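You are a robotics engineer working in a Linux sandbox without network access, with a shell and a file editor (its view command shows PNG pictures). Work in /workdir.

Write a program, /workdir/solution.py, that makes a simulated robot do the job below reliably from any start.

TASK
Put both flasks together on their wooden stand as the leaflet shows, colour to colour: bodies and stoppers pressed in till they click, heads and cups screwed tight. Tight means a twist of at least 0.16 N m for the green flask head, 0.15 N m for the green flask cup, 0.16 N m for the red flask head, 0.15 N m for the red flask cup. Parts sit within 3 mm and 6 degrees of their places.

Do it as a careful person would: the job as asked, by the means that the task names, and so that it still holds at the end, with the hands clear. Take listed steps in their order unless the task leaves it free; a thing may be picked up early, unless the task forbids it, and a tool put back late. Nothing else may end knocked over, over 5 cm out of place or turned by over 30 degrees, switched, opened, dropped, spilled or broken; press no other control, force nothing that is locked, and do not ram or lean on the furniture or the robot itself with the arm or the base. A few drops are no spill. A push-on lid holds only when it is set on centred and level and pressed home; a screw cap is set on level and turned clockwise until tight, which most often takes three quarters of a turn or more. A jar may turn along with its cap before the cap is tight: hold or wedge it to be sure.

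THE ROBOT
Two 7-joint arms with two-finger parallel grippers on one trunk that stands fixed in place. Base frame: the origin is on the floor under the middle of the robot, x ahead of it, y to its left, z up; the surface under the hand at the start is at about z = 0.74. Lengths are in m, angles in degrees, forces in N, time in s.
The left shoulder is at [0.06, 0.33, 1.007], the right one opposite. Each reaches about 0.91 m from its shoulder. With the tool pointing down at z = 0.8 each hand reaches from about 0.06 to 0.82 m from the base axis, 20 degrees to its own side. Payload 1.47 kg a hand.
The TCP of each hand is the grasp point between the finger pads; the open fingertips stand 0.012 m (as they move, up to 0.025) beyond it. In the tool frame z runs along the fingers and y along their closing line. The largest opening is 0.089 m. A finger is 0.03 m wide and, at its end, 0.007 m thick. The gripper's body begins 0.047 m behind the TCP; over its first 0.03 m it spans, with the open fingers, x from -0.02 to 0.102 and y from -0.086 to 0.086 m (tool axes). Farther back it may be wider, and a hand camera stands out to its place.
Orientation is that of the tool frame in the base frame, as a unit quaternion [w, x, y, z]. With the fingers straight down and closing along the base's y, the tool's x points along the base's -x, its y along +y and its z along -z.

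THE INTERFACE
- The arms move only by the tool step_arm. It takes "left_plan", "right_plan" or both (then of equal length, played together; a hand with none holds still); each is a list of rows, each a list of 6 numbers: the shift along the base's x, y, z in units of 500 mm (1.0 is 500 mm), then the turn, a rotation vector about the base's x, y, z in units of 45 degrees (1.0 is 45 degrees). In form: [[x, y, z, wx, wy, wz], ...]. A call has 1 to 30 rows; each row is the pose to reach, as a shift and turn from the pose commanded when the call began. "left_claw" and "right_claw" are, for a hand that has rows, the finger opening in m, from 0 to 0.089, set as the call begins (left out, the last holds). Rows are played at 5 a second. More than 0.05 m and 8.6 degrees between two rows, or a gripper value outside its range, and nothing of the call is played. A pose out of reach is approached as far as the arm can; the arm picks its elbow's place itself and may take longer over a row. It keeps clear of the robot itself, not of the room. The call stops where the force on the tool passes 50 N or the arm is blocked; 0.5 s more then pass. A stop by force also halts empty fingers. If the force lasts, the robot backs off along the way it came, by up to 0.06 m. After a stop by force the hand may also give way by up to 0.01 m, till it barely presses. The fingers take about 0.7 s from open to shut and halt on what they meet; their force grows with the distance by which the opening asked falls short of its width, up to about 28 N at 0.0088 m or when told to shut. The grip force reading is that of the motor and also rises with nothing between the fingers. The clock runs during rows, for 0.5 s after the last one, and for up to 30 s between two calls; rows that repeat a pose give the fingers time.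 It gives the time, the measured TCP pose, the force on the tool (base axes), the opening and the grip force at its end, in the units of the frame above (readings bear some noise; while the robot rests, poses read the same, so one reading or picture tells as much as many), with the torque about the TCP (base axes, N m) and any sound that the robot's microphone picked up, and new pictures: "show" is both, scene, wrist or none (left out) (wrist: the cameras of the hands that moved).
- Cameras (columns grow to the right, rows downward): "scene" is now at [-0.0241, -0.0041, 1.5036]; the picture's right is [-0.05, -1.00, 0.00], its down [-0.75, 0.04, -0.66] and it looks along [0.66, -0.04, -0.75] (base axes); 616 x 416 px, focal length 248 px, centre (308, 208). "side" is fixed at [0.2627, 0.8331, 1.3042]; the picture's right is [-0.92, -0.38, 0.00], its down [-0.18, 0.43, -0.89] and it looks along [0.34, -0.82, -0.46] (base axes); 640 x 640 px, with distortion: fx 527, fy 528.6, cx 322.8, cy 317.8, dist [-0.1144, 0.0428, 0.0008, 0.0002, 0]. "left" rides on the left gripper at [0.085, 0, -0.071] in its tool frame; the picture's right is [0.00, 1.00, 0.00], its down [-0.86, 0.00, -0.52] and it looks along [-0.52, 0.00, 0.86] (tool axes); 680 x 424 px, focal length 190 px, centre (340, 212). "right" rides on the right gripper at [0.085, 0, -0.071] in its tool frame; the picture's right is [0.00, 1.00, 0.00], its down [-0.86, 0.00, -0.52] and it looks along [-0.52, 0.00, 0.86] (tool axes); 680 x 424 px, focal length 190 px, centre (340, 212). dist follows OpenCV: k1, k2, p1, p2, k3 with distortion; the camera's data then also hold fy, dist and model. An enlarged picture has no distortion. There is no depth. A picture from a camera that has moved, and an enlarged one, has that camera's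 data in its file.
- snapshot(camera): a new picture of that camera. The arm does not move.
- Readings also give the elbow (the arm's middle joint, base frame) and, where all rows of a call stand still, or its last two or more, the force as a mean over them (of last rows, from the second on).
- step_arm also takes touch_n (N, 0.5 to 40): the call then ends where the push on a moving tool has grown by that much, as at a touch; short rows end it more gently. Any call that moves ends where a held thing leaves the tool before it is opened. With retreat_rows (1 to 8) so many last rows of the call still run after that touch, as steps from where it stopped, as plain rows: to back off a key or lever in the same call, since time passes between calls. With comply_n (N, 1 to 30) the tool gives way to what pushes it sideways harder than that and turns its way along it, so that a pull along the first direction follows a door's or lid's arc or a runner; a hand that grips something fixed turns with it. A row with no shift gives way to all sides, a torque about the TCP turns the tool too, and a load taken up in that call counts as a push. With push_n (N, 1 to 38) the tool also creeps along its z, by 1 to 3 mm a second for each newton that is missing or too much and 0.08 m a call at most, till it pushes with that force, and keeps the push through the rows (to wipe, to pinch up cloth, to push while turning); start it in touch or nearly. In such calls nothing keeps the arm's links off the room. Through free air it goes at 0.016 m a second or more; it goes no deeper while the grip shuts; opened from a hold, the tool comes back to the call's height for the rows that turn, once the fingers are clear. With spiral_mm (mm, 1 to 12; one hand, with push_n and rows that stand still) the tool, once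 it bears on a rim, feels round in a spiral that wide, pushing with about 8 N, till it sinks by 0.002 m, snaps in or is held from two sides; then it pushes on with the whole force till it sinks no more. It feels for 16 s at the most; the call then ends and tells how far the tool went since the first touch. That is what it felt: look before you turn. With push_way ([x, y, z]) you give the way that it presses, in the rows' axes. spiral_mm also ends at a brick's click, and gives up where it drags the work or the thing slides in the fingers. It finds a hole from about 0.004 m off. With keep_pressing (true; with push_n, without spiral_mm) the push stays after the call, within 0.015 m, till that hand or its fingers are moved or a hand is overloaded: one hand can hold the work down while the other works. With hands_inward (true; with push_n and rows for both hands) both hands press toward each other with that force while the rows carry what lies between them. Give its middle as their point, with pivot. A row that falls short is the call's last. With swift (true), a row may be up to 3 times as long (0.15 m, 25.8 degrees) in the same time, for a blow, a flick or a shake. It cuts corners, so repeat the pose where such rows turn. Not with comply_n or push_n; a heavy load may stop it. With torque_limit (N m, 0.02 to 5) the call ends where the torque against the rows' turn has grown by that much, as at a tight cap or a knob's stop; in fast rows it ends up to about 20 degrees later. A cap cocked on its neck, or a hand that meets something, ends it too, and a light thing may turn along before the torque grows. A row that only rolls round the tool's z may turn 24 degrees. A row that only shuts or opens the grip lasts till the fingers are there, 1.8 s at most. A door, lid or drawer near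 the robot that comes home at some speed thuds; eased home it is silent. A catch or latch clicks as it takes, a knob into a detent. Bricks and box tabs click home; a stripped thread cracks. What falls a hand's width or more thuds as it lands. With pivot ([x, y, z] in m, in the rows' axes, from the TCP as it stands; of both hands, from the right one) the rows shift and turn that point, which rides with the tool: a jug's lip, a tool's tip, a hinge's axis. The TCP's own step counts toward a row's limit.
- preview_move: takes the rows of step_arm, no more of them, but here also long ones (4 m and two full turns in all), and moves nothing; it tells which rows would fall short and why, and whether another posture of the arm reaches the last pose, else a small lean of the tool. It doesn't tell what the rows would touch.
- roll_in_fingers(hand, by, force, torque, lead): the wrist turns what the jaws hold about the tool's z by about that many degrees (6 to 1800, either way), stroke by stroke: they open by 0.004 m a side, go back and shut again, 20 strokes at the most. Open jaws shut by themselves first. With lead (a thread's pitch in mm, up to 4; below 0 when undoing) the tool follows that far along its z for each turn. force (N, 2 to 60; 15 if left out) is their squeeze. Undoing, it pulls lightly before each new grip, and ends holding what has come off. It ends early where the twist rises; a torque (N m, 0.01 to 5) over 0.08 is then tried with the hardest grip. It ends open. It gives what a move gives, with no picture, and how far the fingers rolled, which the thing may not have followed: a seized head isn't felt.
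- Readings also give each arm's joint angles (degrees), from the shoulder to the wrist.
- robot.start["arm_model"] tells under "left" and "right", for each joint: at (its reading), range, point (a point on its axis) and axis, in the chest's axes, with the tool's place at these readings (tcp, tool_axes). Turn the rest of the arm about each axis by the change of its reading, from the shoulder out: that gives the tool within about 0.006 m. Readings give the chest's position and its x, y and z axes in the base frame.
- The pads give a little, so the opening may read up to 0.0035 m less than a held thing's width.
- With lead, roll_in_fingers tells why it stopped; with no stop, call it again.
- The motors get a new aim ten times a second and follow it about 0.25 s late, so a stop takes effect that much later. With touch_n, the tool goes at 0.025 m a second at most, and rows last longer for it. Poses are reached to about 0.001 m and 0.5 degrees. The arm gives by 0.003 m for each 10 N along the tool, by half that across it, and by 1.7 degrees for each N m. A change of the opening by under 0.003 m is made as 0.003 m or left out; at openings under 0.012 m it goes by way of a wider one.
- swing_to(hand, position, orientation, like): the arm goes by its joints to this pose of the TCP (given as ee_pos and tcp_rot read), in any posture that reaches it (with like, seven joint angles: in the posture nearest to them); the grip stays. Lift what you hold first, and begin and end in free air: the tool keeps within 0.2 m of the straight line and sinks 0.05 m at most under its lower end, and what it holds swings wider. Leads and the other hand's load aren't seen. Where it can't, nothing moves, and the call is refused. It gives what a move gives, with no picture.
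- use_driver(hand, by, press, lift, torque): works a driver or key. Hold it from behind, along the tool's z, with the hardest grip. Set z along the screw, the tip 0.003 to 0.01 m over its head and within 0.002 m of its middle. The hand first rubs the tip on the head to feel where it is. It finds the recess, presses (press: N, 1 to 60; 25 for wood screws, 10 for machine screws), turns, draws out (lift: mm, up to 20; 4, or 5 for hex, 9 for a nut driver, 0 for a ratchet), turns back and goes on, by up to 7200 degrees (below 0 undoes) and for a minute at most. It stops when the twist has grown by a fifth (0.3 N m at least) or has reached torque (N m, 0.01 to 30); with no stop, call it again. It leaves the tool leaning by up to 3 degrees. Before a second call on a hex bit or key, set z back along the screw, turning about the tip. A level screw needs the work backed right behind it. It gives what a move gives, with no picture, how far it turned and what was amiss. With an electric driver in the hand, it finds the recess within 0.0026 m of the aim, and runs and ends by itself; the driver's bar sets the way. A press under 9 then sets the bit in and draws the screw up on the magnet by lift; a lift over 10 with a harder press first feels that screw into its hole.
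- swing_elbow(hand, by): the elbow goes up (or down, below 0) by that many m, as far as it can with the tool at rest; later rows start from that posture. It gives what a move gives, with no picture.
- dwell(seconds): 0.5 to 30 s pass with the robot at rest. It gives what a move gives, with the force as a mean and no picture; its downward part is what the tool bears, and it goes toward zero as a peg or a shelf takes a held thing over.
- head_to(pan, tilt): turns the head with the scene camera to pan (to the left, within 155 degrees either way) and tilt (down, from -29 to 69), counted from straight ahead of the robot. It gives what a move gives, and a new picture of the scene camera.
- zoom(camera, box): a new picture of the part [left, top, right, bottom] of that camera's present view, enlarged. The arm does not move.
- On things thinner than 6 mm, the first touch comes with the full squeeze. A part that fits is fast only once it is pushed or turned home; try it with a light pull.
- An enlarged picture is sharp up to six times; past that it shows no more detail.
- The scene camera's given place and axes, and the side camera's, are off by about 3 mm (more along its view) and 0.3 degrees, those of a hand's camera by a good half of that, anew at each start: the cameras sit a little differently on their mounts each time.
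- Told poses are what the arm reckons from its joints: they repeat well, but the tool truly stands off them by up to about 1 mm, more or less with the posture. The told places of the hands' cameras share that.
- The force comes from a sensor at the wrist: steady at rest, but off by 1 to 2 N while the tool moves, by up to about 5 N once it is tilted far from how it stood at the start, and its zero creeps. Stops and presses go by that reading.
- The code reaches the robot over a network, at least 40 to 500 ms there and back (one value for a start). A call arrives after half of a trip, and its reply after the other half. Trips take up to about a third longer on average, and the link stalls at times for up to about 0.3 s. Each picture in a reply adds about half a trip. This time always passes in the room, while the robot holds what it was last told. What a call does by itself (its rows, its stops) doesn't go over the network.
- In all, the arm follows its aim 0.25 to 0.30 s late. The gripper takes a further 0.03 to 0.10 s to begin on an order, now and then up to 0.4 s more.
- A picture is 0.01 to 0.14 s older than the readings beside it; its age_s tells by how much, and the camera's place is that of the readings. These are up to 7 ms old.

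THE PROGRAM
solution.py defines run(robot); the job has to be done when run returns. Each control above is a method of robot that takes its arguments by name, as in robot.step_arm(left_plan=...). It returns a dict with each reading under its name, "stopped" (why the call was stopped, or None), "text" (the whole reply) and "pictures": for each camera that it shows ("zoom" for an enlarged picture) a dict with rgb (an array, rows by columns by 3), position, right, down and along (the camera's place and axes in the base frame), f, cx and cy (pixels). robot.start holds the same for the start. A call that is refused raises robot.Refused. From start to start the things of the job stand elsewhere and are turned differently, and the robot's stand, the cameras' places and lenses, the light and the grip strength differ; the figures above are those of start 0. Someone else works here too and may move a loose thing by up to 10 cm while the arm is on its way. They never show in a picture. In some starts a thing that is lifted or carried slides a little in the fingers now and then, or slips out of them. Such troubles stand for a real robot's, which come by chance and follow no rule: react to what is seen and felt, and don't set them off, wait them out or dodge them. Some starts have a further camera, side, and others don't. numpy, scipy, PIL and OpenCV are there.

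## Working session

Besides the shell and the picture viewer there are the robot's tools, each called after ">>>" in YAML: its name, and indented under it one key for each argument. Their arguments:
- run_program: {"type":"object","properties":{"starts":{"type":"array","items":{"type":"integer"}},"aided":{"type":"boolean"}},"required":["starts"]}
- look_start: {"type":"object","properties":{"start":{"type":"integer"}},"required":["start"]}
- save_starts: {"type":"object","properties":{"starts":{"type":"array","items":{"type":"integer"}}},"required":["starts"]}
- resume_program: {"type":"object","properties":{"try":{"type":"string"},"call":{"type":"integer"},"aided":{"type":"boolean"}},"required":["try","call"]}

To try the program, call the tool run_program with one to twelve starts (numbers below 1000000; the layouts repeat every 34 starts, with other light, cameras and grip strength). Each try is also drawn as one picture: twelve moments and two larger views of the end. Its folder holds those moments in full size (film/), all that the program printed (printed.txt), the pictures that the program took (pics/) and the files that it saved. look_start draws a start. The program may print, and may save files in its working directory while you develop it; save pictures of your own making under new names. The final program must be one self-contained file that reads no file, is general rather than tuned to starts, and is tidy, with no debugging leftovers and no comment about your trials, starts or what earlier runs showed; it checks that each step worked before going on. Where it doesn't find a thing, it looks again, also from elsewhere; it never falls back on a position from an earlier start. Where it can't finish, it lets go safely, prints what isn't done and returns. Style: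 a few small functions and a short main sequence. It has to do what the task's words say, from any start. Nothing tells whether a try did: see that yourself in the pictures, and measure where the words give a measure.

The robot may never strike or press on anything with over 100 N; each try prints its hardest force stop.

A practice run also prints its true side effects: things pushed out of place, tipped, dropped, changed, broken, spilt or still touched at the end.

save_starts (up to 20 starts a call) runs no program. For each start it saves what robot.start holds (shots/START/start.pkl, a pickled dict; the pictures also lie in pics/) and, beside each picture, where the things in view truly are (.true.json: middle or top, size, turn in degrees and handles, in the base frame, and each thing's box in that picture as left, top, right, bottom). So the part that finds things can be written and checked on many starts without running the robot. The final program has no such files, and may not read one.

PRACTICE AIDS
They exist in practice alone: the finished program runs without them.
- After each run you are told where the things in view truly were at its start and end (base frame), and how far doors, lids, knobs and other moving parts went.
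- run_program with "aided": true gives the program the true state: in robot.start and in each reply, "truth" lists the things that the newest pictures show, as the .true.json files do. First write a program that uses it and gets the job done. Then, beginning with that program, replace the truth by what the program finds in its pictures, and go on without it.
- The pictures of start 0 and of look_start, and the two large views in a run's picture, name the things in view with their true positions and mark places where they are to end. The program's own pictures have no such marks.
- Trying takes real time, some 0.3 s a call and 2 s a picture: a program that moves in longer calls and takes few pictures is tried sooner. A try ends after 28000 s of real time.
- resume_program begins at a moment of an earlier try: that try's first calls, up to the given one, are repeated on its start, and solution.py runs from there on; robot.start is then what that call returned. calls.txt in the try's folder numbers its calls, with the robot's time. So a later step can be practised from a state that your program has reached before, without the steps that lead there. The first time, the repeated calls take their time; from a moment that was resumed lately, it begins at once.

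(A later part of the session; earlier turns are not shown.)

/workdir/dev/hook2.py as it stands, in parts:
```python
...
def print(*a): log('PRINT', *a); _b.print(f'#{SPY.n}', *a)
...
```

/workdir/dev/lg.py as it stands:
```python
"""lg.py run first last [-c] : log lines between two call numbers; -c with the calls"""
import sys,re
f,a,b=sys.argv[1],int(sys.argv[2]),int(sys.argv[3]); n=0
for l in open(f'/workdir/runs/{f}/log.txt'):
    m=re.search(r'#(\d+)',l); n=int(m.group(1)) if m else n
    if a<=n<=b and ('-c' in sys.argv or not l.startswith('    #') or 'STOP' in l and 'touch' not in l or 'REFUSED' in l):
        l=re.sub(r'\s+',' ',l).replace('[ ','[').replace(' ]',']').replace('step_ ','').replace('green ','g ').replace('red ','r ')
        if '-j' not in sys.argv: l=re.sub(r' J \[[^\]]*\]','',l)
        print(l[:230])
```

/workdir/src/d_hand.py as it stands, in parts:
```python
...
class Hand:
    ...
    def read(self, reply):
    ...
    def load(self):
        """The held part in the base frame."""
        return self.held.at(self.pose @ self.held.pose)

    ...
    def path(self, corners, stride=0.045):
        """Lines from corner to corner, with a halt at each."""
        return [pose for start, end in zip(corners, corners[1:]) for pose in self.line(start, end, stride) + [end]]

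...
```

```bash
cd /workdir && cat src/b_vision.py; cat dev/build.py
```

```text
# ---------------------------------------------------------------- vision

class View:
    """A picture with its camera, its colour masks (-1 to 1) and its edges. `screens` stand in the view."""

    def __init__(self, picture, pose, screens):
        self.pose, self.eye, self.screens = pose, pose[:3, 3], screens
        self.focal, self.centre = picture['f'], np.array([picture['cx'], picture['cy']]) - 0.5
        self.size = np.array(picture['rgb'].shape[1::-1])
        log = cv2.GaussianBlur(np.log(picture['rgb'].astype(np.float32) + 15), (0, 0), 0.8)
        red, green, blue = cv2.split(log)
        self.paint = {'red': np.clip((red - 1.6 * green + 0.6 * blue - 0.27) / 0.1, -1, 1),
                      'green': np.clip((green - 0.65 * red - 0.35 * blue - 0.16) / 0.06, -1, 1)}
        log += log - log.mean(2, keepdims=True)
        across, down = cv2.Sobel(log, -1, 1, 0) / 8, cv2.Sobel(log, -1, 0, 1) / 8
        self.tensor = np.dstack([(across ** 2 - down ** 2).mean(2), (2 * across * down).mean(2)])

    def project(self, points):
        local = (points - self.eye) @ self.pose[:3, :3]
        return self.centre + self.focal * local[..., :2] / np.maximum(local[..., 2:], MM)

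    def point(self, pixel, height):
        ray = self.pose[:3, :3] @ np.append((pixel - self.centre) / self.focal, 1)
        return self.eye + ray * (height - self.eye[2]) / min(ray[2], -0.05)

    def shows(self, points, things):
        pixels = self.project(points)
        seen = np.all((pixels > 2) & (pixels < self.size - 3), axis=-1)
        for thing in self.screens + things:
            seen &= thing.cast(self.eye, points - self.eye) > 1
        return seen

    def near(self, things, point, radius):
        """Those of the things that may overlap, in the picture, a ball about the point."""
        ray, own = unit(point - self.eye), radius / norm(point - self.eye)
        return [t for t in things if norm(unit(t.middle - self.eye) - ray) < own + size(t) / norm(t.middle - self.eye)]

    def colour(self, colour, points, others):
        """The colour mask along the rays to the points; 0 where that tells nothing about what is there."""
        known = self.shows(points, [other for other in others if other.colour != colour])
        for other in others:
            if other.colour == colour:
                known &= np.isinf(other.cast(self.eye, points - self.eye))
        return sample(self.paint[colour], self.project(points)) * known

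    def edges(self, pixels, normals, reach):
        """Offsets and strengths (0 to 1) of the edges that cross each normal within `reach` pixels."""
        offsets = np.arange(-reach - 1.0, reach + 2)
        tensor = sample(self.tensor, pixels[:, None] + normals[:, None] * offsets[:, None])
        nx, ny = normals.T[..., None]
        slope = np.sqrt(np.maximum(tensor[..., 0] * (nx * nx - ny * ny) + tensor[..., 1] * 2 * nx * ny, 0))
        before, here, after = slope[:, :-2], slope[:, 1:-1], slope[:, 2:]
        peak = (here > before) & (here >= after)
        exact = offsets[1:-1] + peak * (after - before) / (2 * np.abs(2 * here - before - after) + 1e-9)
        return exact, peak * here ** 2 / (here ** 2 + 0.02 ** 2)

    def blobs(self, colour, known, level=0.0):
        """The place of each patch of the colour that no known part accounts for, taken to lie on the table."""
        mask = np.uint8(self.paint[colour] > level)
        for part in known:
            if part.colour == colour:
                grown = part.skin() + 5 * MM * unit(part.skin() - part.middle)
                cv2.fillConvexPoly(mask, cv2.convexHull(np.int32(self.project(grown).clip(-1e4, 1e4))), 0)
        _, _, stats, centres = cv2.connectedComponentsWithStats(mask)
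        for area, centre in zip(stats[1:, cv2.CC_STAT_AREA], centres[1:]):
            place = self.point(centre, STAND)
            if np.sqrt(area) * ((place - self.eye) @ self.pose[:3, 2]) / self.focal > 9 * MM:
                yield place


def sample(image, pixels):
    return cv2.remap(image, pixels.astype(np.float32), None, cv2.INTER_LINEAR)


def size(part):
    return np.hypot(part.shape.radius, part.shape.height / 2)


def outline(part, view, others):
    """The part's visible contour points, their pixels, their normals there, and which are on its silhouette."""
    lines, crisp = part.shape.contours((view.eye - part.foot) @ part.pose[:3, :3])
    points, tangents, outward = lines @ part.pose[:3, :3].T
    points = points + part.foot
    beside = points + 0.15 * MM * outward
    own = part.cast(view.eye, beside - view.eye)
    seen = view.shows(beside, others) & np.where(crisp, own > 1, np.isinf(own))
    pixels = view.project(points[seen])
    along = unit(view.project(points[seen] + 0.1 * MM * tangents[seen]) - pixels)
    return points[seen], pixels, along[:, ::-1] * (1, -1), np.isinf(own[seen])


def fit(part, view, others, play, reach):
    """Moves the part onto the picture's edges; returns how well they bear out its silhouette and its inner rims.

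    `play` is how far off it may be: sideways and in height (mm), and about its x and y (degrees).
    """
    stiffness = np.diag(1 / np.square([play[0] * MM, play[0] * MM, play[1] * MM, play[2], play[3]]))
    others, moved = view.near(others, part.middle, size(part)), np.zeros(5)
    for width in np.geomspace(reach, 0.3 * MM, 5):
        points, pixels, normals, outer = outline(part, view, others)
        if len(points) < 12:
            return 0
        hinges = part.pose[:3, :2].T
        motions = [X, Y, Z] + [np.radians(np.cross(hinge, points - part.middle)) for hinge in hinges]
        slopes = np.column_stack([np.sum((view.project(points + 1e-5 * m) - pixels) * normals, 1) / 1e-5
                                  for m in motions])
        sigma = max(width * view.focal / ((part.middle - view.eye) @ view.pose[:3, 2]), 0.6)
        offsets, strengths = view.edges(pixels, normals, int(2.5 * sigma) + 1)
        step = np.zeros(5)
        for _ in range(6):
            support = strengths * np.exp(-0.5 * ((offsets - (slopes @ step)[:, None]) / sigma) ** 2)
            weights = support / (support.sum(1, keepdims=True) + 0.3) / (3 * sigma) ** 2
            step = np.linalg.solve(stiffness + slopes.T @ (slopes * weights.sum(1, keepdims=True)),
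                                   slopes.T @ (weights * offsets).sum(1) - stiffness @ moved)
        moved += step
        part.pose = shift(step[:3]) @ about(part.middle, turn(step[3:] @ hinges)) @ part.pose
    support = support.max(1)
    return (support[outer].sum() / 2 + np.sum(support[~outer] - 0.27)) / max(outer.sum(), len(points) / 3)


class Patch:
    """The colour mask round a place, on a grid that faces the camera, for trying silhouettes against it."""

    def __init__(self, part, view, others, slack):
        self.step, self.eye, self.centre = size(part) / 24, view.eye, part.middle
        self.slack = int(slack / self.step)
        self.blur = 1 + 2 * round(1.2 * norm(self.centre - self.eye) / view.focal / self.step)
        self.axes = swing(Z, unit(self.centre - self.eye))[:3, :2].T
        ticks = np.arange(-30 - self.slack, 31 + self.slack) * self.step
        points = self.centre + np.stack(np.meshgrid(ticks, ticks), -1) @ self.axes
        self.rays = (points - self.eye)[self.slack:self.slack + 61, self.slack:self.slack + 61]
        self.mask = view.colour(part.colour, points, view.near(others, self.centre, ticks[-1]))

    def match(self, part):
        """How well the part's silhouette fits at best (1: coloured inside, plain around), and the part moved there."""
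        hits = part.hits(self.eye, self.rays)
        inside = np.float32(np.isfinite(hits.min(-1)) & part.shape.painted[hits.argmin(-1)])
        fringe = cv2.dilate(inside, np.ones((self.blur, self.blur)))
        around = cv2.dilate(fringe, np.ones((5, 5))) - fringe
        template = (inside / (inside.sum() + 1) - around / (around.sum() + 1)) / 2
        _, score, _, best = cv2.minMaxLoc(cv2.matchTemplate(self.mask, template, cv2.TM_CCORR))
        step = self.step * norm(part.middle - self.eye) / norm(self.centre - self.eye)
        return score, part.at(shift(np.subtract(best, self.slack) * step @ self.axes) @ part.pose)


def attitudes(part):
    """The ways in which a part may rest, each as (tilt, play about its x and y, how unusual that is)."""
    yield 0, (0.3, 0.3), 0
    if part.kind in ('boot', 'ring', 'head', 'cup'):
        yield 16, (8, 8), 0.12
    for tilt in part.shape.rests[1:]:
        usual = part.kind == 'stopper' or part.kind in ('body', 'strainer') and tilt < 180
        yield tilt, (0.3, 0.3) if tilt == 180 else (10, 6), 0.05 if usual else 0.2


def headings(part, tilt):
    """The part, tilted so about its middle, in all directions."""
    count = 1 if tilt % 180 == 0 else 6 if tilt < 30 else 24 if part.kind == 'body' else 12
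    poses = shift(part.middle) @ turn(Z, np.arange(count) * 360 / count) @ turn(Y, tilt)
    return [part.at(pose @ shift(-Z * part.shape.height / 2)) for pose in poses]


def measure(part, view, others, play, reach=3 * MM):
    """Fits the part and rates the outcome: about 1 if it is what, and where, it is taken to be."""
    edges = fit(part, view, others, play, reach)
    if part.kind == 'ring':
        aim_ring(part, view, others)
    return edges + 0.4 * Patch(part, view, others, 0).match(part)[0]


def aim_ring(ring, view, others):
    """Turns the ring's x onto its loop; says whether the loop was seen."""
    rim, yaws = ring.shape.radius / MM, np.arange(360)
    wire = [(rim + out, side * 8, 4.5) for out in range(3, 14, 2) for side in (-1, 1)]
    wire += [(rim + 15.5, across, 4.5) for across in range(-6, 7, 2)]
    points = carry(ring.pose @ turn(Z, yaws), np.array(wire) * MM)
    scores = np.maximum(view.colour(ring.colour, points, [ring] + view.near(others, ring.middle, 0.045)), 0).mean(1)
    offsets = wrap(yaws - scores.argmax())
    weights = np.maximum(scores - 0.7 * scores.max(), 0) * (np.abs(offsets) < 10)
    if scores.max() > 0.3:
        ring.pose = ring.pose @ turn(Z, scores.argmax() + np.average(offsets, weights=weights))
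    return scores.max() > 0.3


"""build.py [plain | resume <state.pkl> <first key not done, as colour-kind>] [extra files]"""
import sys,pickle; sys.path.insert(0,'/workdir/dev')
from tools import source
a=sys.argv[1:]; s=source()
if a[:1]!=['plain']:
    s+=open('/workdir/dev/hook.py').read()+open('/workdir/dev/hook2.py').read()
    if a[:1]==['resume']:
        st=pickle.load(open(a[1],'rb')); order=[(c,k) for k in ('boot','body','ring','strainer','head','stopper','cup') for c in('green','red')]
        st['done']=order[:order.index(tuple(a[2].split('-')))] if a[2]!='end' else order; s+=f'RESUME = {pickle.dumps(st)!r}\n'; a=a[3:]
    s+=''.join(open(f).read() for f in a)
compile(s,'solution.py','exec'); open('/workdir/solution.py','w').write(s)
```

```bash
cd /workdir && python3 dev/lg.py 025_start12 405 440 -c | cut -c1-260
```

```text
 #405 t759 l plan=7 [518.7 -132.3 835.6] F [0.6 -1. -1.] Tz 0.13 w 88.4 
 #406 locate r body 0.76 moved [0.4 -0. -0.1] [603.9 -149.7 834.7] t0.1 ERR [0.9 -0.7 -0.3] t0 
 #407 t764 l plan=3 touch_n=5 [599. -148.1 834.7] F [0.6 -1.4 -1.] Tz 0.19 w 88.4 
 #408 t766 l plan=1 claw=0.0 [598.7 -148.5 834.7] F [0.4 -1.2 -1.] Tz 0.16 w 53.6 
 #409 t770 r plan=10 claw=0.06 [602.8 -149.1 988.1] F [0.5 0.2 -0.2] Tz -0.01 w 60.0 
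 #410 locate r head 1.05 moved [0.5 -0.5 0.7] [604. -150.1 918.5] t0.2 ERR [1. -1.1 0.5] t0 
 #411 t771 r plan=2 claw=0.07 [604.3 -150.3 962.9] F [0.9 0.2 -0.4] Tz -0.01 w 70.0 
 #412 t774 r plan=2 touch_n=5 [603.8 -150.2 931.6] F [0.9 -0.2 -0.5] Tz 0.00 w 70.0 
 #413 t831 roll_ r by=900 force=15 torque=0.25 lead=3 [603.6 -150.2 927.6] F [0.9 0.2 -0.1] Tz -0.01 w 67.7 STOP the twist at the wrist rose to the torque asked for fingers rolled: 702.0 
 check right r head (after #413, t831) 
 #414 t833 r plan=7 claw=0.07 [603.5 -149.9 978.9] F [0.6 0.1 -0.2] Tz -0.01 w 70.8 
 #415 locate r head 1.06 moved [0.6 -0.8 0.6] [604.2 -150.4 912.4] t0.3 ERR [1.2 -1.4 0.4] t0 
 #416 t835 r plan=2 [603.3 -149.8 1019.1] F [0.9 -0.1 -0.2] Tz -0.01 w 70.8 
 #417 t837 swing r [329.6 -420.8 1029.9] F [0.9 0.4 -0.3] Tz -0.02 w 70.8 
 #418 t838 l plan=1 claw=0.089 [598.7 -148.5 834.7] F [0.3 -0.6 -1.1] Tz 0.09 w 88.8 
 #419 t840 l plan=3 [518.9 -132.5 834.9] F [0.5 -1. -0.9] Tz 0.13 w 88.8 
 #420 t842 l plan=7 [499.8 0.9 1019.8] F [0.5 -0.5 -1.4] Tz 0.06 w 88.8 
 #421 swing_to REFUSED it found no way there; nothing moved 
PRINT r head: it found no way there; nothing moved 
 #422 t843 l plan=2 [499.8 0.3 1059.] F [0.6 -0.9 -1.3] Tz 0.12 w 88.8 
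 #423 t847 swing l [329.7 419.6 1029.6] F [1.1 -0.5 0.] Tz -0.01 w 88.8 
 mount r head (after #423, t847) 
 screw r head (after #423, t847) 
 #424 t848 l plan=1 claw=0.089 [330. 419.5 1029.6] F [1. -0.5 -0.1] Tz -0.02 w 88.8 
 #425 t851 swing l [450.1 1.9 1049.8] F [0.9 -0.3 -0.9] Tz 0.00 w 88.8 
 #426 t855 swing l [500.1 0.4 1020.2] F [0.7 -1. -1.] Tz 0.12 w 88.8 
 #427 t858 l plan=7 [518.6 -133. 834.8] F [0.2 -1.1 -1.2] Tz 0.16 w 88.8 
 #428 locate r body 0.58 moved [0.4 -0.2 0.1] [603.9 -149.9 834.9] t0.0 ERR [0.9 0.1 -0.1] t0 
 #429 t862 l plan=3 touch_n=5 [599.4 -147.9 835.3] F [0.6 -0.9 -1.1] Tz 0.10 w 88.8 
 #430 t864 l plan=1 claw=0.0 [598.3 -148.1 834.8] F [0.4 -0.9 -0.8] Tz 0.11 w 53.6 
 #431 t867 r plan=10 claw=0.06 [603.9 -148.8 981.1] F [0.8 -0.1 -0.2] Tz -0.01 w 59.6 
 #432 locate r head 1.03 moved [0.9 -0.1 0.7] [604.4 -149.8 912.4] t0.3 ERR [0.4 -0.8 0.4] t0 
 #433 t869 r plan=2 claw=0.07 [604.1 -150.5 957.] F [0.5 -0.1 0.] Tz 0.00 w 69.6 
 #434 t871 r plan=2 touch_n=5 [604.2 -149.7 926.6] F [0.9 -0.1 -0.3] Tz 0.00 w 69.6 
 #435 t883 roll_ r by=900 force=15 torque=0.25 lead=3 [604.3 -149.8 927.] F [0.9 -0.2 -0.3] Tz -0.01 w 67.2 STOP the twist at the wrist rose to the torque asked for fingers rolled: 1.0 
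 check right r head (after #435, t883) 
 #436 t884 r plan=4 claw=0.07 [603.4 -150.2 979.] F [0.9 0. -0.3] Tz 0.00 w 70.4 
 #437 locate r head 1.03 moved [0.9 -0.4 0.8] [604.4 -150.1 912.5] t0.2 ERR [0.4 -1.1 0.5] t0 
 #438 t887 r plan=2 [603.4 -149. 1017.7] F [0.7 0. -0.2] Tz 0.00 w 70.4 
 #439 t890 swing r [330.7 -419.9 1030.3] F [0.8 0.1 -0.2] Tz -0.01 w 70.4 
 #440 t891 l plan=1 claw=0.089 [598.3 -148.2 834.8] F [0.5 -1. -0.7] Tz 0.12 w 88.8 
```

```bash
cd /workdir && python3 dev/lg.py 025_start31 368 395 -c | cut -c1-260; cat dev/lg.py
```

```text
 #368 t683 l plan=1 claw=0.0 [599.4 -49.5 835.8] F [0.2 -0.2 0.7] Tz 0.03 w 53.6 
 #369 t687 r plan=12 claw=0.06 [603.6 -50.3 986.5] F [0.1 -0.1 -0.3] Tz 0.01 w 59.7 
 #370 locate r head 1.02 moved [-0.4 -0.4 0.3] [603.6 -49.8 917.5] t0.1 ERR [-0.4 -0.8 -0.5] t0 
 #371 t689 r plan=2 claw=0.07 [604.1 -49.6 961.4] F [0.2 0.4 -0.7] Tz 0.00 w 69.5 
 #372 t691 r plan=2 touch_n=5 [603.4 -50. 932.2] F [0.1 -0.1 -0.3] Tz 0.00 w 69.5 
 #373 t747 roll_ r by=900 force=15 torque=0.25 lead=3 [603.3 -49.7 927.4] F [-0.1 0. -0.4] Tz 0.01 w 66.9 STOP the twist at the wrist rose to the torque asked for fingers rolled: 703.0 
 check right r head (after #373, t747) 
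 #374 t749 r plan=7 claw=0.07 [603.8 -49.3 978.7] F [-0.3 -0.2 -0.2] Tz 0.01 w 69.5 
 #375 locate r head 1.04 moved [-1.6 -0.1 0.5] [602.4 -49.6 911.8] t0.2 ERR [-0.6 -0.6 -0.2] t0 
 #376 t752 r plan=2 [603.8 -48.7 1017.3] F [0.2 0.3 -0.5] Tz 0.01 w 69.5 
 #377 t755 swing r [330.2 -420. 1029.7] F [-0.2 0.1 -0.6] Tz 0.01 w 69.5 
 #378 t756 l plan=1 claw=0.089 [599.4 -49.6 835.8] F [0.4 0.1 0.3] Tz 0.00 w 88.7 
 #379 t758 l plan=3 [518.3 -42.1 834.9] F [0.6 0. 0.2] Tz 0.00 w 88.7 
 #380 t760 l plan=7 [499.3 100.7 1020.] F [0. -0.1 0.3] Tz 0.03 w 88.7 
 #381 swing_to REFUSED it found no way there; nothing moved 
PRINT r head: it found no way there; nothing moved 
 #382 t762 l plan=2 [500.1 100.9 1057.1] F [0.3 -0.1 0.1] Tz 0.04 w 88.7 
 #383 t766 swing l [329.9 419.9 1029.6] F [-0.1 0.2 0.4] Tz 0.01 w 88.7 
 mount r head (after #383, t766) 
 screw r head (after #383, t766) 
 #384 t768 l plan=1 claw=0.089 [330.2 419.8 1029.7] F [0. 0.1 0.2] Tz 0.01 w 88.7 
 #385 t769 swing l [449.6 99.2 1049.3] F [-0.1 0.2 1.] Tz 0.02 w 88.7 
 #386 t773 swing l [499.6 99.8 1019.9] F [0.3 0. 0.4] Tz 0.01 w 88.7 
 #387 t776 l plan=7 [519. -41.5 835.3] F [0. 0.3 0.3] Tz -0.02 w 88.7 
 #388 locate r body 0.56 moved [0.3 -0.9 0.3] [604.3 -50.3 834.7] t0.1 ERR [1.3 -0.3 -0.3] t0 
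 #389 t781 l plan=3 touch_n=5 [598.3 -49.5 834.8] F [0.3 0.2 0.6] Tz -0.02 w 88.7 
 #390 t783 l plan=1 claw=0.0 [598.2 -49.5 835.] F [0. 0.1 0.4] Tz 0.00 w 53.2 
 #391 t786 r plan=12 claw=0.06 [604.7 -49.5 981.5] F [-0.1 -0.2 -0.8] Tz 0.01 w 59.7 
 #392 locate r head 1.03 moved [-1.3 -1. 0.7] [602.7 -50.4 912.] t0.2 ERR [-0.3 -0.4 -0.] t0 
 #393 t788 r plan=2 claw=0.07 [602.1 -50.7 955.2] F [0. -0.2 -0.2] Tz 0.02 w 69.5 
 #394 t790 r plan=2 touch_n=5 [603.2 -50.1 927.2] F [-0.2 0.1 -0.5] Tz 0.02 w 69.5 
 #395 t802 roll_ r by=900 force=15 torque=0.25 lead=3 [602.9 -49.6 927.8] F [-0.3 0. -0.3] Tz 0.01 w 67.6 STOP the twist at the wrist rose to the torque asked for fingers rolled: 1.0 
 check right r head (after #395, t802) 
"""lg.py run first last [-c] : log lines between two call numbers; -c with the calls"""
import sys,re
f,a,b=sys.argv[1],int(sys.argv[2]),int(sys.argv[3]); n=0
for l in open(f'/workdir/runs/{f}/log.txt'):
    m=re.search(r'#(\d+)',l); n=int(m.group(1)) if m else n
    if a<=n<=b and ('-c' in sys.argv or not l.startswith('    #') or 'STOP' in l and 'touch' not in l or 'REFUSED' in l):
        l=re.sub(r'\s+',' ',l).replace('[ ','[').replace(' ]',']').replace('step_ ','').replace('green ','g ').replace('red ','r ')
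        if '-j' not in sys.argv: l=re.sub(r' J \[[^\]]*\]','',l)
        print(l[:230])
```

```bash
cd /workdir && python3 dev/lg.py 025_start11 55 155 -c | cut -c1-200
```

```text
 #55 t84 swing r [533.1 -429.6 1070.1] F [0. 0.2 0.1] Tz 0.02 w 88.8 
 #60 t87 swing r [329.6 -419.9 1030.] F [0.2 0. 0.2] Tz 0.00 w 88.8 
 identify 18 views; missing 
 g boot [400.6 192. 750.] t0.0 ERR [-0.4 -1. 0.] t0 
 r boot [448.8 -97.4 750.] t0.1 ERR [-0.2 -1.4 0.] t0 
 g body [759.5 246.7 773.7] t91.0 ERR [1.5 1.7 0.7] t90 
 r body [758.1 -223.5 776.6] t89.5 ERR [0.1 -0.5 0.6] t90 
 g ring [527.1 -198.8 753.5] t0.1 y36 ERR [-0. -0.8 0.5] t0 y36.0 
 r ring [535.6 432.5 749.5] t10.2 y-53 ERR [0.7 0.7 -1.5] t11 y-53.0 
 g strainer [783.4 -328.7 771.] t0.0 ERR [0.4 -0.7 0.] t0 
 r strainer [723.6 375.5 771.] t0.0 ERR [0.6 1.5 0.] t0 
 g head [676. 297. 768.] t0.0 ERR [1. 1. 0.] t0 
 r head [705.9 -386. 768.] t0.0 ERR [0.9 0. 0.] t0 
 g stopper [684.2 488.6 750.7] t53.2 ERR [2.2 1.6 1.7] t0 
 r stopper [687.2 -194. 758.] t0.0 ERR [0.2 -0. 0.] t0 
 g cup [764.1 -52.8 764.6] t1.4 ERR [1.1 1.2 0.6] t0 
 r cup [656.2 215.2 764.6] t1.2 ERR [1.2 1.2 0.6] t0 
 mount g boot (after #60, t87) 
 pick g boot (after #60, t87) 
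 #61 preview left every row is in reach 
 plan left direct=True cost 8 pitch 0 tilt 0 yaw 0 gap 9 roomy=True 0.7s 
 #62 t120 l plan=8 claw=0.072 [400.1 191.2 841.4] F [-0.1 0.1 0.3] Tz -0.01 w 72.0 
 #63 inspect g boot [165. 164.5 90.9 89.8 79.4] moved [-0. 0.9 0.] [400.6 192.9 750.] t0.0 ERR [-0.4 -0.1 0.] t0 
 #64 preview left every row is in reach 
 plan left direct=True cost 8 pitch 0 tilt 0 yaw 0 gap 9 roomy=True 0.3s 
 #65 t122 l plan=2 claw=0.072 [401.3 193.8 841.3] F [-0.1 0. 0.3] Tz -0.01 w 72.0 
 #66 t126 l plan=3 touch_n=5 [400.1 193. 770.7] F [-0.2 0.3 0.3] Tz 0.00 w 72.0 
 #67 t128 l plan=1 claw=0.0 [400.1 193. 770.8] F [-0.3 0.4 0.3] Tz -0.01 w 52.8 
 set_in left (after #67, t128) 
 #68 t131 l plan=13 [653.9 71. 809.9] F [0. 0.1 0.] Tz 0.00 w 52.8 
 #69 locate g boot 1.50 moved [-1.3 1.2 5.2] [653.2 72. 794.3] t1.3 ERR [1.2 1. -0.7] t1 
 #70 locate g seat 1.74 moved [0. 0.7 -0.1] [653.8 71.4 764.] t0.0 
 #71 t133 l plan=2 [653.6 70.2 798.1] F [-0.1 0.2 0.2] Tz -0.01 w 52.8 
 #72 t135 l plan=2 touch_n=4 [655. 69.6 790.5] F [-0.2 0. 0.7] Tz 0.00 w 52.8 STOP stopped in row 2 (left hand): the force on the tool changed 
 #73 t138 l plan=10 [654.1 70. 804.9] F [0. 0. 0.1] Tz 0.00 w 52.8 
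 #74 locate g boot 1.53 moved [0.2 0. 0.2] [653.4 70.7 789.5] t0.4 ERR [0.4 0.7 -0.5] t0 
 #75 locate g seat 1.51 moved [-0.7 0.7 -0.1] [653.1 71.4 764.] t0.0 
 #76 t140 l plan=2 [653.7 70.8 798.2] F [-0.2 0.1 0.1] Tz 0.00 w 52.8 
 #77 t142 l plan=2 touch_n=4 [653.8 70.7 790.3] F [-0.4 0.6 1.3] Tz -0.03 w 52.8 STOP stopped in row 1 (left hand): the force on the tool changed 
 #78 t145 l plan=14 [653.3 69.7 804.7] F [-0.1 -0.3 0.1] Tz -0.01 w 52.8 
 #79 locate g boot 1.56 moved [0. -0. 0.] [653.5 70.5 789.3] t0.2 ERR [0.5 0.5 0.3] t0 
 #80 locate g seat 1.78 moved [-0.2 0.2 -0.1] [653.7 70.9 764.1] t0.0 
 #81 t148 l plan=2 [653.2 70. 797.9] F [0. 0.1 0.1] Tz -0.01 w 52.8 
 #82 t149 l plan=2 touch_n=4 [653.8 70. 790.3] F [-0.1 0. 0.3] Tz -0.01 w 52.8 STOP stopped in row 1 (left hand): the force on the tool changed 
PRINT g boot: it does not go in 
 put_down left (after #82, t149) 
 #83 preview left every row is in reach 
 #84 t152 l plan=10 [452. -1.2 790.] F [-0.2 0.1 0.2] Tz 0.00 w 52.8 
 #85 locate g boot 1.65 moved [-0.1 0.1 -0.] [451.9 -0.3 774.6] t0.3 ERR [0.9 0.7 -0.4] t0 
 #86 preview left every row is in reach 
 #87 t154 l plan=2 [453.1 -0. 790.2] F [0. 0. 0.1] Tz 0.00 w 52.8 
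 #88 t156 l plan=2 touch_n=3 [453.1 -1.6 765.5] F [0.1 0. 1.2] Tz 0.01 w 52.8 
 #89 t157 l plan=1 claw=0.0708 [452.9 -1. 764.8] F [0. 0.2 0.1] Tz 0.00 w 71.3 
 #90 t160 l plan=8 [452.5 -1.4 1018.8] F [0.1 0.1 -0.3] Tz 0.00 w 71.3 
 #91 t162 swing l [329.4 420.2 1029.9] F [0. 0.1 0.3] Tz 0.00 w 71.3 
 mount g boot (after #91, t162) 
 pick g boot (after #91, t162) 
 #92 preview left every row is in reach 
 plan left direct=True cost 2 pitch 0 tilt 0 yaw -10 gap 9 roomy=True 0.7s 
 #93 t166 l plan=12 claw=0.072 [453.3 -1.1 840.8] F [-0.2 0.1 0.2] Tz 0.00 w 71.3 
 #94 inspect g boot [160.2 156.4 90.6 89.3 80.] moved [-0.4 -0.2 -0.1] [452.7 -0.9 750.] t0.0 ERR [0.7 0.1 0.] t0 
 #95 preview left every row is in reach 
 plan left direct=True cost 1 pitch 0 tilt 0 yaw -15 gap 9 roomy=True 0.4s 
 #96 t169 l plan=2 claw=0.072 [453.3 -1. 841.] F [0. 0.1 0.2] Tz 0.00 w 71.3 
 #97 t172 l plan=3 touch_n=5 [452. -0.7 771.3] F [0.1 0. 0.1] Tz 0.00 w 71.3 
 #98 t174 l plan=1 claw=0.0 [452.1 -0.7 771.6] F [0.1 0. 0.] Tz 0.00 w 0.0 
 #99 t176 l plan=1 claw=0.072 [452.1 -0.7 771.6] F [-0.1 0.2 0.1] Tz 0.00 w 72.0 
PRINT g boot: the fingers did not get hold of it 
 #100 t178 l plan=8 [452.2 -0.2 1017.9] F [0. -0.1 0.] Tz 0.01 w 72.0 
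 #101 t181 swing l [330.6 419.4 1030.8] F [0. 0.2 0.2] Tz 0.00 w 72.0 
 mount g boot (after #101, t181) 
 pick g boot (after #101, t181) 
 #102 preview left every row is in reach 
 plan left direct=True cost 5 pitch 0 tilt 0 yaw -45 gap 9 roomy=True 0.7s 
 #103 t185 l plan=12 claw=0.072 [452.5 -1.1 840.1] F [0.5 0.1 0.4] Tz -0.01 w 72.0 
 #104 inspect g boot FAILED [-28.9] [452.7 -0.9 750.] t0.0 ERR [58.7 5.1 0.] t0 
PRINT g boot: it is no longer where it was 
 #105 t188 l plan=5 [452.2 -0.1 1018.4] F [0.3 0. 0.2] Tz 0.00 w 72.0 
 #106 t190 swing l [330.1 420.4 1029.6] F [0.1 0. 0.2] Tz 0.00 w 72.0 
 mount g boot (after #106, t190) 
 search (after #106, t190) 
 #107 t191 l plan=1 claw=0.089 [330. 419.9 1029.4] F [0.2 0.1 0.1] Tz 0.00 w 88.8 
 #108 t194 swing l [532.8 131.4 1069.8] F [-0.1 0.2 0.4] Tz -0.01 w 88.8 
 #112 t197 swing l [532. 451.4 1070.4] F [0.1 0.2 0.] Tz -0.02 w 88.8 
 #115 t200 swing l [329.8 420. 1029.9] F [0.4 0. 0.1] Tz 0.00 w 88.8 
 #116 t202 r plan=1 claw=0.089 [330.1 -420. 1030.] F [0. 0.2 0.2] Tz 0.01 w 88.8 
 #117 t204 swing r [532.4 -109.1 1070.1] F [0.2 0.2 0.2] Tz 0.03 w 88.8 
 #120 t206 swing r [532.5 -429.8 1070.3] F [0.3 0.2 0.4] Tz 0.01 w 88.8 
 #122 t208 swing r [329.4 -420.4 1029.1] F [0.2 0.1 0.] Tz 0.01 w 88.8 
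 identify 4 views; missing 
 g boot [394. -6.9 750.] t0.0 ERR [0. -0.9 0.] t0 
 pick g boot (after #122, t208) 
 #123 preview left every row is in reach 
 plan left direct=True cost 3 pitch 0 tilt 0 yaw 0 gap 9 roomy=True 0.5s 
 #124 t213 l plan=12 claw=0.072 [393.8 -7.1 841.4] F [0.1 0.1 0.1] Tz 0.00 w 72.0 
 #125 inspect g boot [158. 157. 92.2 85.4 81.6] moved [-0.2 1.5 -0.] [393.8 -5.4 750.] t0.0 ERR [-0.2 0.6 0.] t0 
 #126 preview left every row is in reach 
 plan left direct=True cost 3 pitch 0 tilt 0 yaw -0 gap 9 roomy=True 0.3s 
 #127 t216 l plan=2 claw=0.072 [394.3 -5.3 841.1] F [0.2 0. 0.1] Tz -0.01 w 72.0 
 #128 t219 l plan=3 touch_n=5 [393.7 -5.2 770.3] F [0.3 0.2 0.3] Tz 0.00 w 72.0 
 #129 t221 l plan=1 claw=0.0 [393.7 -5.3 770.7] F [-0.1 0.2 0.4] Tz -0.01 w 53.2 
 set_in left (after #129, t221) 
 #130 t225 l plan=13 [654.1 71.1 810.2] F [0.1 0.3 0.1] Tz -0.01 w 53.2 
 #131 locate g boot 1.44 moved [0.5 0.6 0.1] [654.7 71.5 789.6] t0.3 ERR [0.7 1.5 -0.4] t0 
 #132 locate g seat 1.54 moved [-0.4 0.7 -0.1] [653.4 71.4 764.] t0.0 
 #133 t227 l plan=2 [652.6 70.5 803.] F [0.1 0.2 0.2] Tz -0.01 w 53.2 
 #134 t229 l plan=2 touch_n=4 [653. 71.1 791.4] F [0. 0.1 0.6] Tz 0.00 w 53.2 STOP stopped in row 2 (left hand): the force on the tool changed 
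 #135 t230 l plan=1 claw=0.0712 [653. 71. 791.4] F [0.2 0.2 0.1] Tz 0.00 w 71.5 
 check left g boot (after #135, t230) 
 #136 t232 l plan=6 claw=0.07 [653.1 70.8 829.5] F [0.2 0.1 0.2] Tz 0.00 w 71.5 
 #137 locate g boot 1.51 moved [0.1 0.1 0.2] [653.6 71.5 770.9] t0.2 ERR [0.6 0.5 -0.1] t0 
 #138 t234 l plan=6 [653.2 71.9 1017.9] F [-0.1 -0.1 0.3] Tz -0.01 w 71.5 
 #139 t237 swing l [329.8 420.1 1029.6] F [0.1 0. 0.3] Tz 0.00 w 71.5 
 mount r boot (after #139, t237) 
 pick r boot (after #139, t237) 
 #140 preview right every row is in reach 
 plan right direct=True cost 2 pitch 0 tilt 0 yaw -0 gap 9 roomy=True 0.7s 
 #141 t241 r plan=10 claw=0.078 [448.8 -96.9 840.1] F [0.2 0.3 0.2] Tz 0.00 w 78.0 
 #142 inspect r boot [168.3 168.1 94.3 85.4 73.1] moved [-0.2 1. -0.] [448.6 -96.4 750.] t0.0 ERR [-0.4 -0.4 0.] t0 
 #143 preview right every row is in reach 
 plan right direct=True cost 2 pitch 0 tilt 0 yaw -0 gap 9 roomy=True 0.4s 
 #144 t244 r plan=2 claw=0.078 [449.2 -97. 840.2] F [0.1 0.2 0.1] Tz 0.00 w 78.0 
 #145 t247 r plan=3 touch_n=5 [448.3 -96.8 769.6] F [0.1 0.1 0.2] Tz 0.00 w 78.0 
 #146 t249 r plan=1 claw=0.0 [448.3 -96.8 769.9] F [0.1 0.3 0.4] Tz 0.00 w 60.1 
 set_in right (after #146, t249) 
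 #147 t252 r plan=11 [653.9 -49.5 809.3] F [0.1 0.2 0.1] Tz 0.00 w 60.1 
 #148 locate r boot 1.35 moved [0.2 -0.2 -0.1] [654.3 -49.3 789.3] t0.4 ERR [0.3 -0.3 -0.7] t0 
 #149 locate r seat 1.16 moved [-0.6 -0.5 -0.7] [652.9 -50.1 763.6] t0.0 
 #150 t254 r plan=2 [652.8 -50.4 802.8] F [0.2 0.2 0.] Tz 0.00 w 60.1 
 #151 t256 r plan=2 touch_n=4 [653. -49.8 791.] F [0.1 -0.1 0.6] Tz 0.01 w 60.1 STOP stopped in row 2 (right hand): the force on the tool changed 
 #152 t257 r plan=1 claw=0.0781 [653. -49.8 791.] F [0.3 0.2 0.2] Tz 0.00 w 78.0 
 check right r boot (after #152, t257) 
 #153 t259 r plan=6 claw=0.07 [652.4 -50.5 829.] F [0.2 0. 0.] Tz 0.01 w 70.0 
 #154 locate r boot 1.63 moved [0.3 0.5 -0.] [653.2 -49.6 770.8] t0.1 ERR [0.2 -0.6 -0.2] t0 
 #155 t262 r plan=6 [648.5 -52.5 1018.7] F [0.2 0.1 0.1] Tz 0.01 w 70.0 
```

```bash
cd /workdir && grep -h -o -i "heard[^|]*" runs/025_*/log.txt | sed 's/[0-9.]\+/N/g' | cut -c1-110 | sort | uniq -c | sort -rn | head -20; python3 dev/build.py plain; awk 'length>120{print FILENAME": "FNR": "length}' src/*; python3 -m pyflakes solution.py 2>&1 | head; python3 dev/build.py; cat dev/hook.py dev/hook2.py | cut -c1-220
```

```text
     48 heard: snap
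src/c_world.py: 33: 122
src/d_hand.py: 20: 121
src/e_plan.py: 59: 123
src/f_job.py: 135: 126
python3.13: No module named pyflakes


# ======== practice hook
import builtins as _b, pickle as _pk, time as _time
np.set_printoptions(precision=1, suppress=True, linewidth=250, legacy='1.25')
def log(*a): _b.print(*a, file=open('log.txt', 'a'))
class Spy:
    def __init__(s, robot):
        s.r, s.start, s.Refused, s.n, s.truth, s.t = robot, robot.start, robot.Refused, 0, {}, 0
        for t in robot.start.get('truth') or []: s.truth[t['name']] = t
    def __getattr__(s, name):
        def call(**kw):
            s.n += 1
            try: rep = getattr(s.r, name)(**kw)
            except s.Refused as e: log(f'    #{s.n} {name} REFUSED', e); raise
            for t in rep.get('truth') or []: s.truth[t['name']] = t
            s.t = rep.get('t', s.t)
            h = kw.get('hand') or kw.get('camera') or ('left' if 'left_plan' in kw else 'right')
            if name in ('zoom', 'snapshot'): return rep
            if name == 'preview_move':
                log(f'    #{s.n} preview {h}', rep['text'].replace('\n', ' | ')[:330]); return rep
            g = lambda k: np.array(rep[f'{h}_{k}'])
            extra = [l for l in rep['text'].split('\n') if l.startswith('heard') or 'rolled' in l or 'short' in l]
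            opts = {k: (len(v) if 'plan' in k else round(v, 4) if isinstance(v, float) else v) for k, v in kw.items() if k not in ('hand', 'position', 'orientation', 'like')}
            log(f'    #{s.n} t{s.t:.0f} {name[:5]} {h[0]}', *[f"{k.split('_')[-1] if 'plan' in k or 'claw' in k else k}={v}" for k, v in opts.items()], g('ee_pos') * 1e3, 'F', g('ft_force'), 'Tz %.2f' % g('ft_torque')[2]
            return rep
        return call
VIEWS = []
_view = Hand.view
_init = View.__init__
def _vinit(self, picture, *a): _init(self, picture, *a); self.picture = picture
View.__init__ = _vinit
def pack(v): 
    p = dict(v.picture); p['rgb'] = cv2.imencode('.png', p['rgb'])[1]; return p
def _truth(spy, part):
    for n, t in spy.truth.items():
        if n.split()[-1] == part.kind and (('green' in n or 'small' in n) == (part.colour == 'green')):
            c = np.array(t['centre'])
            if part.kind == 'ring': c = c - 0.0085 * np.array([np.cos(np.radians(t['yaw'])), np.sin(np.radians(t['yaw'])), 0])
            return c, t['tilt'], t['yaw']
def _cmp(spy, p):
    t = _truth(spy, p)
    s = f'{p.middle * 1e3} t{p.tilt:.1f}' + (f' y{heading(p.pose[:3, 0]):.0f}' if p.kind == 'ring' else '')
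    return s + (f' ERR {(p.middle - t[0]) * 1e3} t{t[1]}' + (f' y{t[2]}' if p.kind == 'ring' else '') if t else '')
LOOKS, RATINGS = [], []
def _wrap(owner, name, after=None):
    f = getattr(owner, name)
    def g(*a, **k):
        if not after: log(f'  {name}', *[x.name if isinstance(x, Hand) else x for x in a[1:] if isinstance(x, (Hand, Part, str))], f'(after #{SPY.n}, t{SPY.t:.0f})'); _save()
        del RATINGS[:]
        r = f(*a, **k)
        if after: after(r, *a)
        return r
    setattr(owner, name, g)
def _save():
    _pk.dump({k: getattr(JOB.world, k) for k in ('mounted', 'origin')} | dict(parts={k: p.pose for k, p in JOB.world.parts.items()}, mounts=[h.mount for h in JOB.hands], held=[h.held and (h.held.key, h.held.pose) for h i
_measure = measure
def measure(*a):
    r = _measure(*a); RATINGS.append(r); return r
def _hview(self, *a):
    v = _view(self, *a); self.last = v; return v
Hand.view = _hview
def _keep(tag, hand, part, seen, play=None):
    _pk.dump(dict(tag=tag, pic=pack(hand.last), mount=hand.mount, pose=hand.pose, width=hand.width, key=part.key, prior=part.pose, seen=seen and seen.pose, play=play, held=hand.held and (hand.held.key, hand.held.pose), p
def _loc(r, job, hand, part, play, *a):
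    log(f'   #{SPY.n} locate {part} {max(RATINGS):.2f}', r and f'moved {(r.middle - part.middle) * 1e3} ' + _cmp(SPY, r)); _keep('locate', hand, part, r, play)
def _ins(r, job, hand, part):
    log(f'   #{SPY.n} inspect {part}', np.sort(RATINGS)[::-1][:5] * 100, f'moved {(r.middle - part.middle) * 1e3}', _cmp(SPY, r)); _keep('inspect', hand, part, r)
_inspect = Job.inspect
def _insp(job, hand, part):
    try: return _inspect(job, hand, part)
    except Trouble: log(f'   #{SPY.n} inspect {part} FAILED', np.sort(RATINGS)[::-1][:5] * 100, _cmp(SPY, part)); _keep('inspect', hand, part, None); raise
Job.inspect = _insp
def _ide(r, w, views, wanted):
    log('   identify', len(views), 'views; missing', *r)
    _pk.dump(dict(views=[dict(tag='survey', pic=pack(v), mount=v.mount, pose=v.tool, width=0.089, point=1) for v in views], truth=dict(SPY.truth), seats={k: p.pose for k, p in w.parts.items()}), open(f'survey{SPY.n}.pkl'
    for p in wanted:
        if p.key in w.parts: log('    ', p, _cmp(SPY, w.parts[p.key]))
def _hview(self, *a):
    v = _view(self, *a); self.last = v; v.mount, v.tool = self.mount, self.pose; return v
Hand.view = _hview
_wrap(Job, 'locate', _loc); _wrap(Job, 'inspect', _ins); _wrap(World, 'identify', _ide)
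for _n in ('mount', 'pick', 'put_down', 'set_in', 'press', 'screw', 'check', 'aim_loop', 'search'): _wrap(Job, _n)
_plan = plan
def plan(w, hands, part):
    t = _time.process_time(); g, ok = _plan(w, hands, part)
    log(f'   plan {g.hand.name} direct={ok} cost {g.cost:.0f} pitch {g.pitch} tilt {angle(g.pose[:3, 2], -Z):.0f} yaw {yaw_of(g.pose):.0f} gap {(g.opening - g.width) * 500:.0f} roomy={can_take(w, g, 0.006)} {_time.proces
def print(*a): log('PRINT', *a); _b.print(f'#{SPY.n}', *a)
_jinit, _run = Job.__init__, run
def _ji(self, robot):
    global JOB
    _jinit(self, robot); JOB = self
Job.__init__ = _ji
RESUME = None
def run(robot):
    global SPY, STEPS
    SPY = Spy(robot)
    if RESUME:
        st = _pk.loads(RESUME)
        def prepare(job):
            w = job.world
            for k, p in st['parts'].items(): w.note(Part(*k, p))
            w.furnish(); w.mounted = st['mounted']
            for h, m, held in zip(job.hands, st['mounts'], st['held']): h.mount, h.held = m, held and Part(*held[0], held[1])
        Job.prepare = prepare; m = Job.mount
        Job.mount = lambda job, part: None if part.key in st['done'] else m(job, part)
    try: _run(SPY)
    finally: _b.print(f'end t{SPY.t:.0f} calls {SPY.n}')
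```

```bash
cd /workdir && for r in runs/025_*; do echo "== $r: $(cat $r/printed.txt | tr '\n' ';' | cut -c1-900)"; done; du -sh runs; df -h /workdir | tail -1; nproc
```

```text
== runs/025_start10: #435 green cup: the fingers did not get hold of it;#440 green cup: it is no longer where it was;#576 Both flasks are put together.;end t1173 calls 576;
== runs/025_start11: #82 green boot: it does not go in;#99 green boot: the fingers did not get hold of it;#104 green boot: it is no longer where it was;#292 red ring: it is no longer where it was;#659 Both flasks are put together.;end t1382 calls 659;
== runs/025_start12: #330 green head: the fingers did not get hold of it;#335 green head: it is no longer where it was;#421 red head: it found no way there; nothing moved;#594 Both flasks are put together.;end t1266 calls 594;
== runs/025_start2: #544 Both flasks are put together.;end t1290 calls 544;
== runs/025_start30: #105 green body: it slipped out of the fingers;#130 green body: it slipped out of the fingers;#203 red body: it slipped out of the fingers;#227 red body: it slipped out of the fingers;#266 red body: it slipped out of the fingers;#376 red ring: it slipped out of the fingers;#415 red ring: the fingers did not get hold of it;#420 red ring: it is no longer where it was;#818 Both flasks are put together.;end t1698 calls 818;
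== runs/025_start31: #381 red head: it found no way there; nothing moved;#586 Both flasks are put together.;end t1236 calls 586;
== runs/025_start32: #199 green ring: the fingers did not get hold of it;#204 green ring: it is no longer where it was;#624 Both flasks are put together.;end t1355 calls 624;
== runs/025_start4: #565 Both flasks are put together.;end t1146 calls 565;
== runs/025_start5: #87 red boot: it slipped out of the fingers;#419 red stopper: the fingers did not get hold of it;#424 red stopper: it is no longer where it was;#580 Both flasks are put together.;end t1143 calls 580;
== runs/025_start6: #558 Both flasks are put together.;end t1103 calls 558;
== runs/025_start7: #87 red boot: it slipped out of the fingers;#111 red boot: it slipped out of the fingers;#198 red body: it is no longer where it was;#585 Both flasks are put together.;end t1220 calls 585;
== runs/025_start8: #502 Both flasks are put together.;end t1283 calls 502;
3.4G	runs
/dev/vda        252G  5.1G   77G   7% /
2
```

```bash
cd /workdir && ls runs/025_start30 | grep -v '^look\|^state' | head -20; python3 - <<'E'
import json
d=json.load(open('/workdir/start0/pics/000_scene.true.json')) if __import__('os').path.exists('/workdir/start0/pics/000_scene.true.json') else None
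if d is None:
    import glob; f=sorted(glob.glob('/workdir/shots/*/pics/*scene*.true.json'))[0]; d=json.load(open(f))
for t in (d if isinstance(d,list) else d.get('things',d)): print(str(t)[:200])
E
```

```text
calls.txt
film
film.png
log.txt
pics
printed.txt
solution.py
survey121.pkl
survey146.pkl
survey218.pkl
survey242.pkl
survey257.pkl
survey281.pkl
survey391.pkl
survey436.pkl
survey6.pkl
survey62.pkl
{'name': 'green flask boot', 'centre': [0.475, 0.119, 0.759], 'size': [0.054, 0.054, 0.02], 'yaw': -178.0, 'tilt': 0, 'foot_top_z': [0.749, 0.769], 'box': [259, 233, 274, 248]}
{'name': 'green carry ring', 'centre': [0.474, -0.177, 0.753], 'size': [0.065, 0.048, 0.009], 'yaw': -163.0, 'tilt': 0, 'foot_top_z': [0.749, 0.758], 'box': [341, 230, 355, 246]}
{'name': 'small tea strainer', 'centre': [0.59, -0.255, 0.771], 'size': [0.037, 0.037, 0.044], 'yaw': -94.0, 'tilt': 0, 'foot_top_z': [0.749, 0.793], 'box': [360, 202, 371, 216]}
{'name': 'red flask boot', 'centre': [0.549, -0.356, 0.759], 'size': [0.06, 0.06, 0.02], 'yaw': -126.0, 'tilt': 0, 'foot_top_z': [0.749, 0.769], 'box': [384, 211, 401, 226]}
{'name': 'red carry ring', 'centre': [0.463, 0.245, 0.754], 'size': [0.071, 0.054, 0.009], 'yaw': -3.0, 'tilt': 15, 'foot_top_z': [0.74, 0.768], 'box': [222, 236, 239, 256]}
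{'name': 'large tea strainer', 'centre': [0.676, 0.391, 0.762], 'size': [0.043, 0.043, 0.044], 'yaw': -140.0, 'tilt': 0, 'foot_top_z': [0.74, 0.784], 'box': [195, 194, 208, 208]}
{'name': 'green flask body', 'centre': [0.631, 0.175, 0.773], 'size': [0.048, 0.048, 0.124], 'yaw': -76.0, 'tilt': 90, 'foot_top_z': [0.749, 0.797], 'box': [237, 199, 271, 213]}
{'name': 'green flask head', 'centre': [0.682, 0.271, 0.768], 'size': [0.048, 0.048, 0.038], 'yaw': -123.0, 'tilt': 0, 'foot_top_z': [0.749, 0.787], 'box': [225, 191, 239, 206]}
{'name': 'green spout stopper', 'centre': [0.61, 0.09, 0.758], 'size': [0.022, 0.021, 0.018], 'yaw': 104.0, 'tilt': 0, 'foot_top_z': [0.749, 0.767], 'box': [273, 208, 279, 214]}
{'name': 'green flask cup', 'centre': [0.676, -0.482, 0.764], 'size': [0.048, 0.048, 0.03], 'yaw': 57.0, 'tilt': 0, 'foot_top_z': [0.749, 0.779], 'box': [407, 187, 422, 199]}
{'name': 'red flask body', 'centre': [0.7, -0.092, 0.82], 'size': [0.054, 0.054, 0.142], 'yaw': -4.0, 'tilt': 0, 'foot_top_z': [0.749, 0.891], 'box': [314, 165, 328, 199]}
{'name': 'red flask head', 'centre': [0.706, -0.179, 0.768], 'size': [0.054, 0.054, 0.038], 'yaw': -25.0, 'tilt': 0, 'foot_top_z': [0.749, 0.787], 'box': [334, 183, 348, 198]}
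{'name': 'red spout stopper', 'centre': [0.706, -0.289, 0.758], 'size': [0.028, 0.027, 0.018], 'yaw': 31.0, 'tilt': 0, 'foot_top_z': [0.749, 0.767], 'box': [363, 187, 370, 193]}
{'name': 'red flask cup', 'centre': [0.718, 0.097, 0.764], 'size': [0.054, 0.054, 0.03], 'yaw': 119.0, 'tilt': 0, 'foot_top_z': [0.749, 0.779], 'box': [268, 184, 282, 198]}
{'name': 'flask stand', 'centre': [0.603, -0.09, 0.758], 'size': [0.23, 0.104, 0.019], 'yaw': -90.0, 'tilt': 0, 'foot_top_z': [0.749, 0.768], 'box': [293, 200, 353, 224]}
{'name': 'flask kit board', 'centre': [0.603, -0.09, 0.747], 'size': [0.8, 0.28, 0.014], 'yaw': -90.0, 'tilt': 0, 'foot_top_z': [0.74, 0.754], 'box': [213, 184, 434, 248]}
```

```bash
cd /workdir && python3 - <<'E'
import ast,collections,re
src=''.join(open('/workdir/src/'+f).read() for f in sorted(__import__('os').listdir('/workdir/src')) if f.endswith('.py'))
t=ast.parse(src)
names=collections.Counter(n.id for n in ast.walk(t) if isinstance(n,ast.Name) and isinstance(n.ctx,ast.Load))
attrs=collections.Counter(n.attr for n in ast.walk(t) if isinstance(n,ast.Attribute) and isinstance(n.ctx,ast.Load))
for n in ast.walk(t):
    if isinstance(n,(ast.FunctionDef,ast.ClassDef)) and not n.name.startswith('__') and names[n.name]+attrs[n.name]==0: print('unused def',n.name)
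    if isinstance(n,(ast.Import,ast.ImportFrom)):
        for a in n.names:
            if names[(a.asname or a.name)]==0: print('unused import',a.name)
    if isinstance(n,ast.Attribute) and isinstance(n.ctx,ast.Store) and attrs[n.attr]==0: print('unused attr',n.attr)
    if isinstance(n,ast.FunctionDef):
        st={x.id for x in ast.walk(n) if isinstance(x,ast.Name) and isinstance(x.ctx,ast.Store)}|{a.arg for a in n.args.args}
        ld={x.id for x in ast.walk(n) if isinstance(x,ast.Name) and isinstance(x.ctx,ast.Load)}
        if st-ld-{'_','self'}: print(n.name,'unused',st-ld-{'_','self'})
        L=n.end_lineno-n.lineno+1
        if L>24: print('long',n.name,L)
for n in t.body:
    if isinstance(n,ast.Assign):
        for x in ast.walk(n):
            if isinstance(x,ast.Name) and isinstance(x.ctx,ast.Store) and names[x.id]==0: print('unused global',x.id)
E
```

```text
long fit 27
long plan 26
unused def run
long calibrate 25
unused attr torque
```

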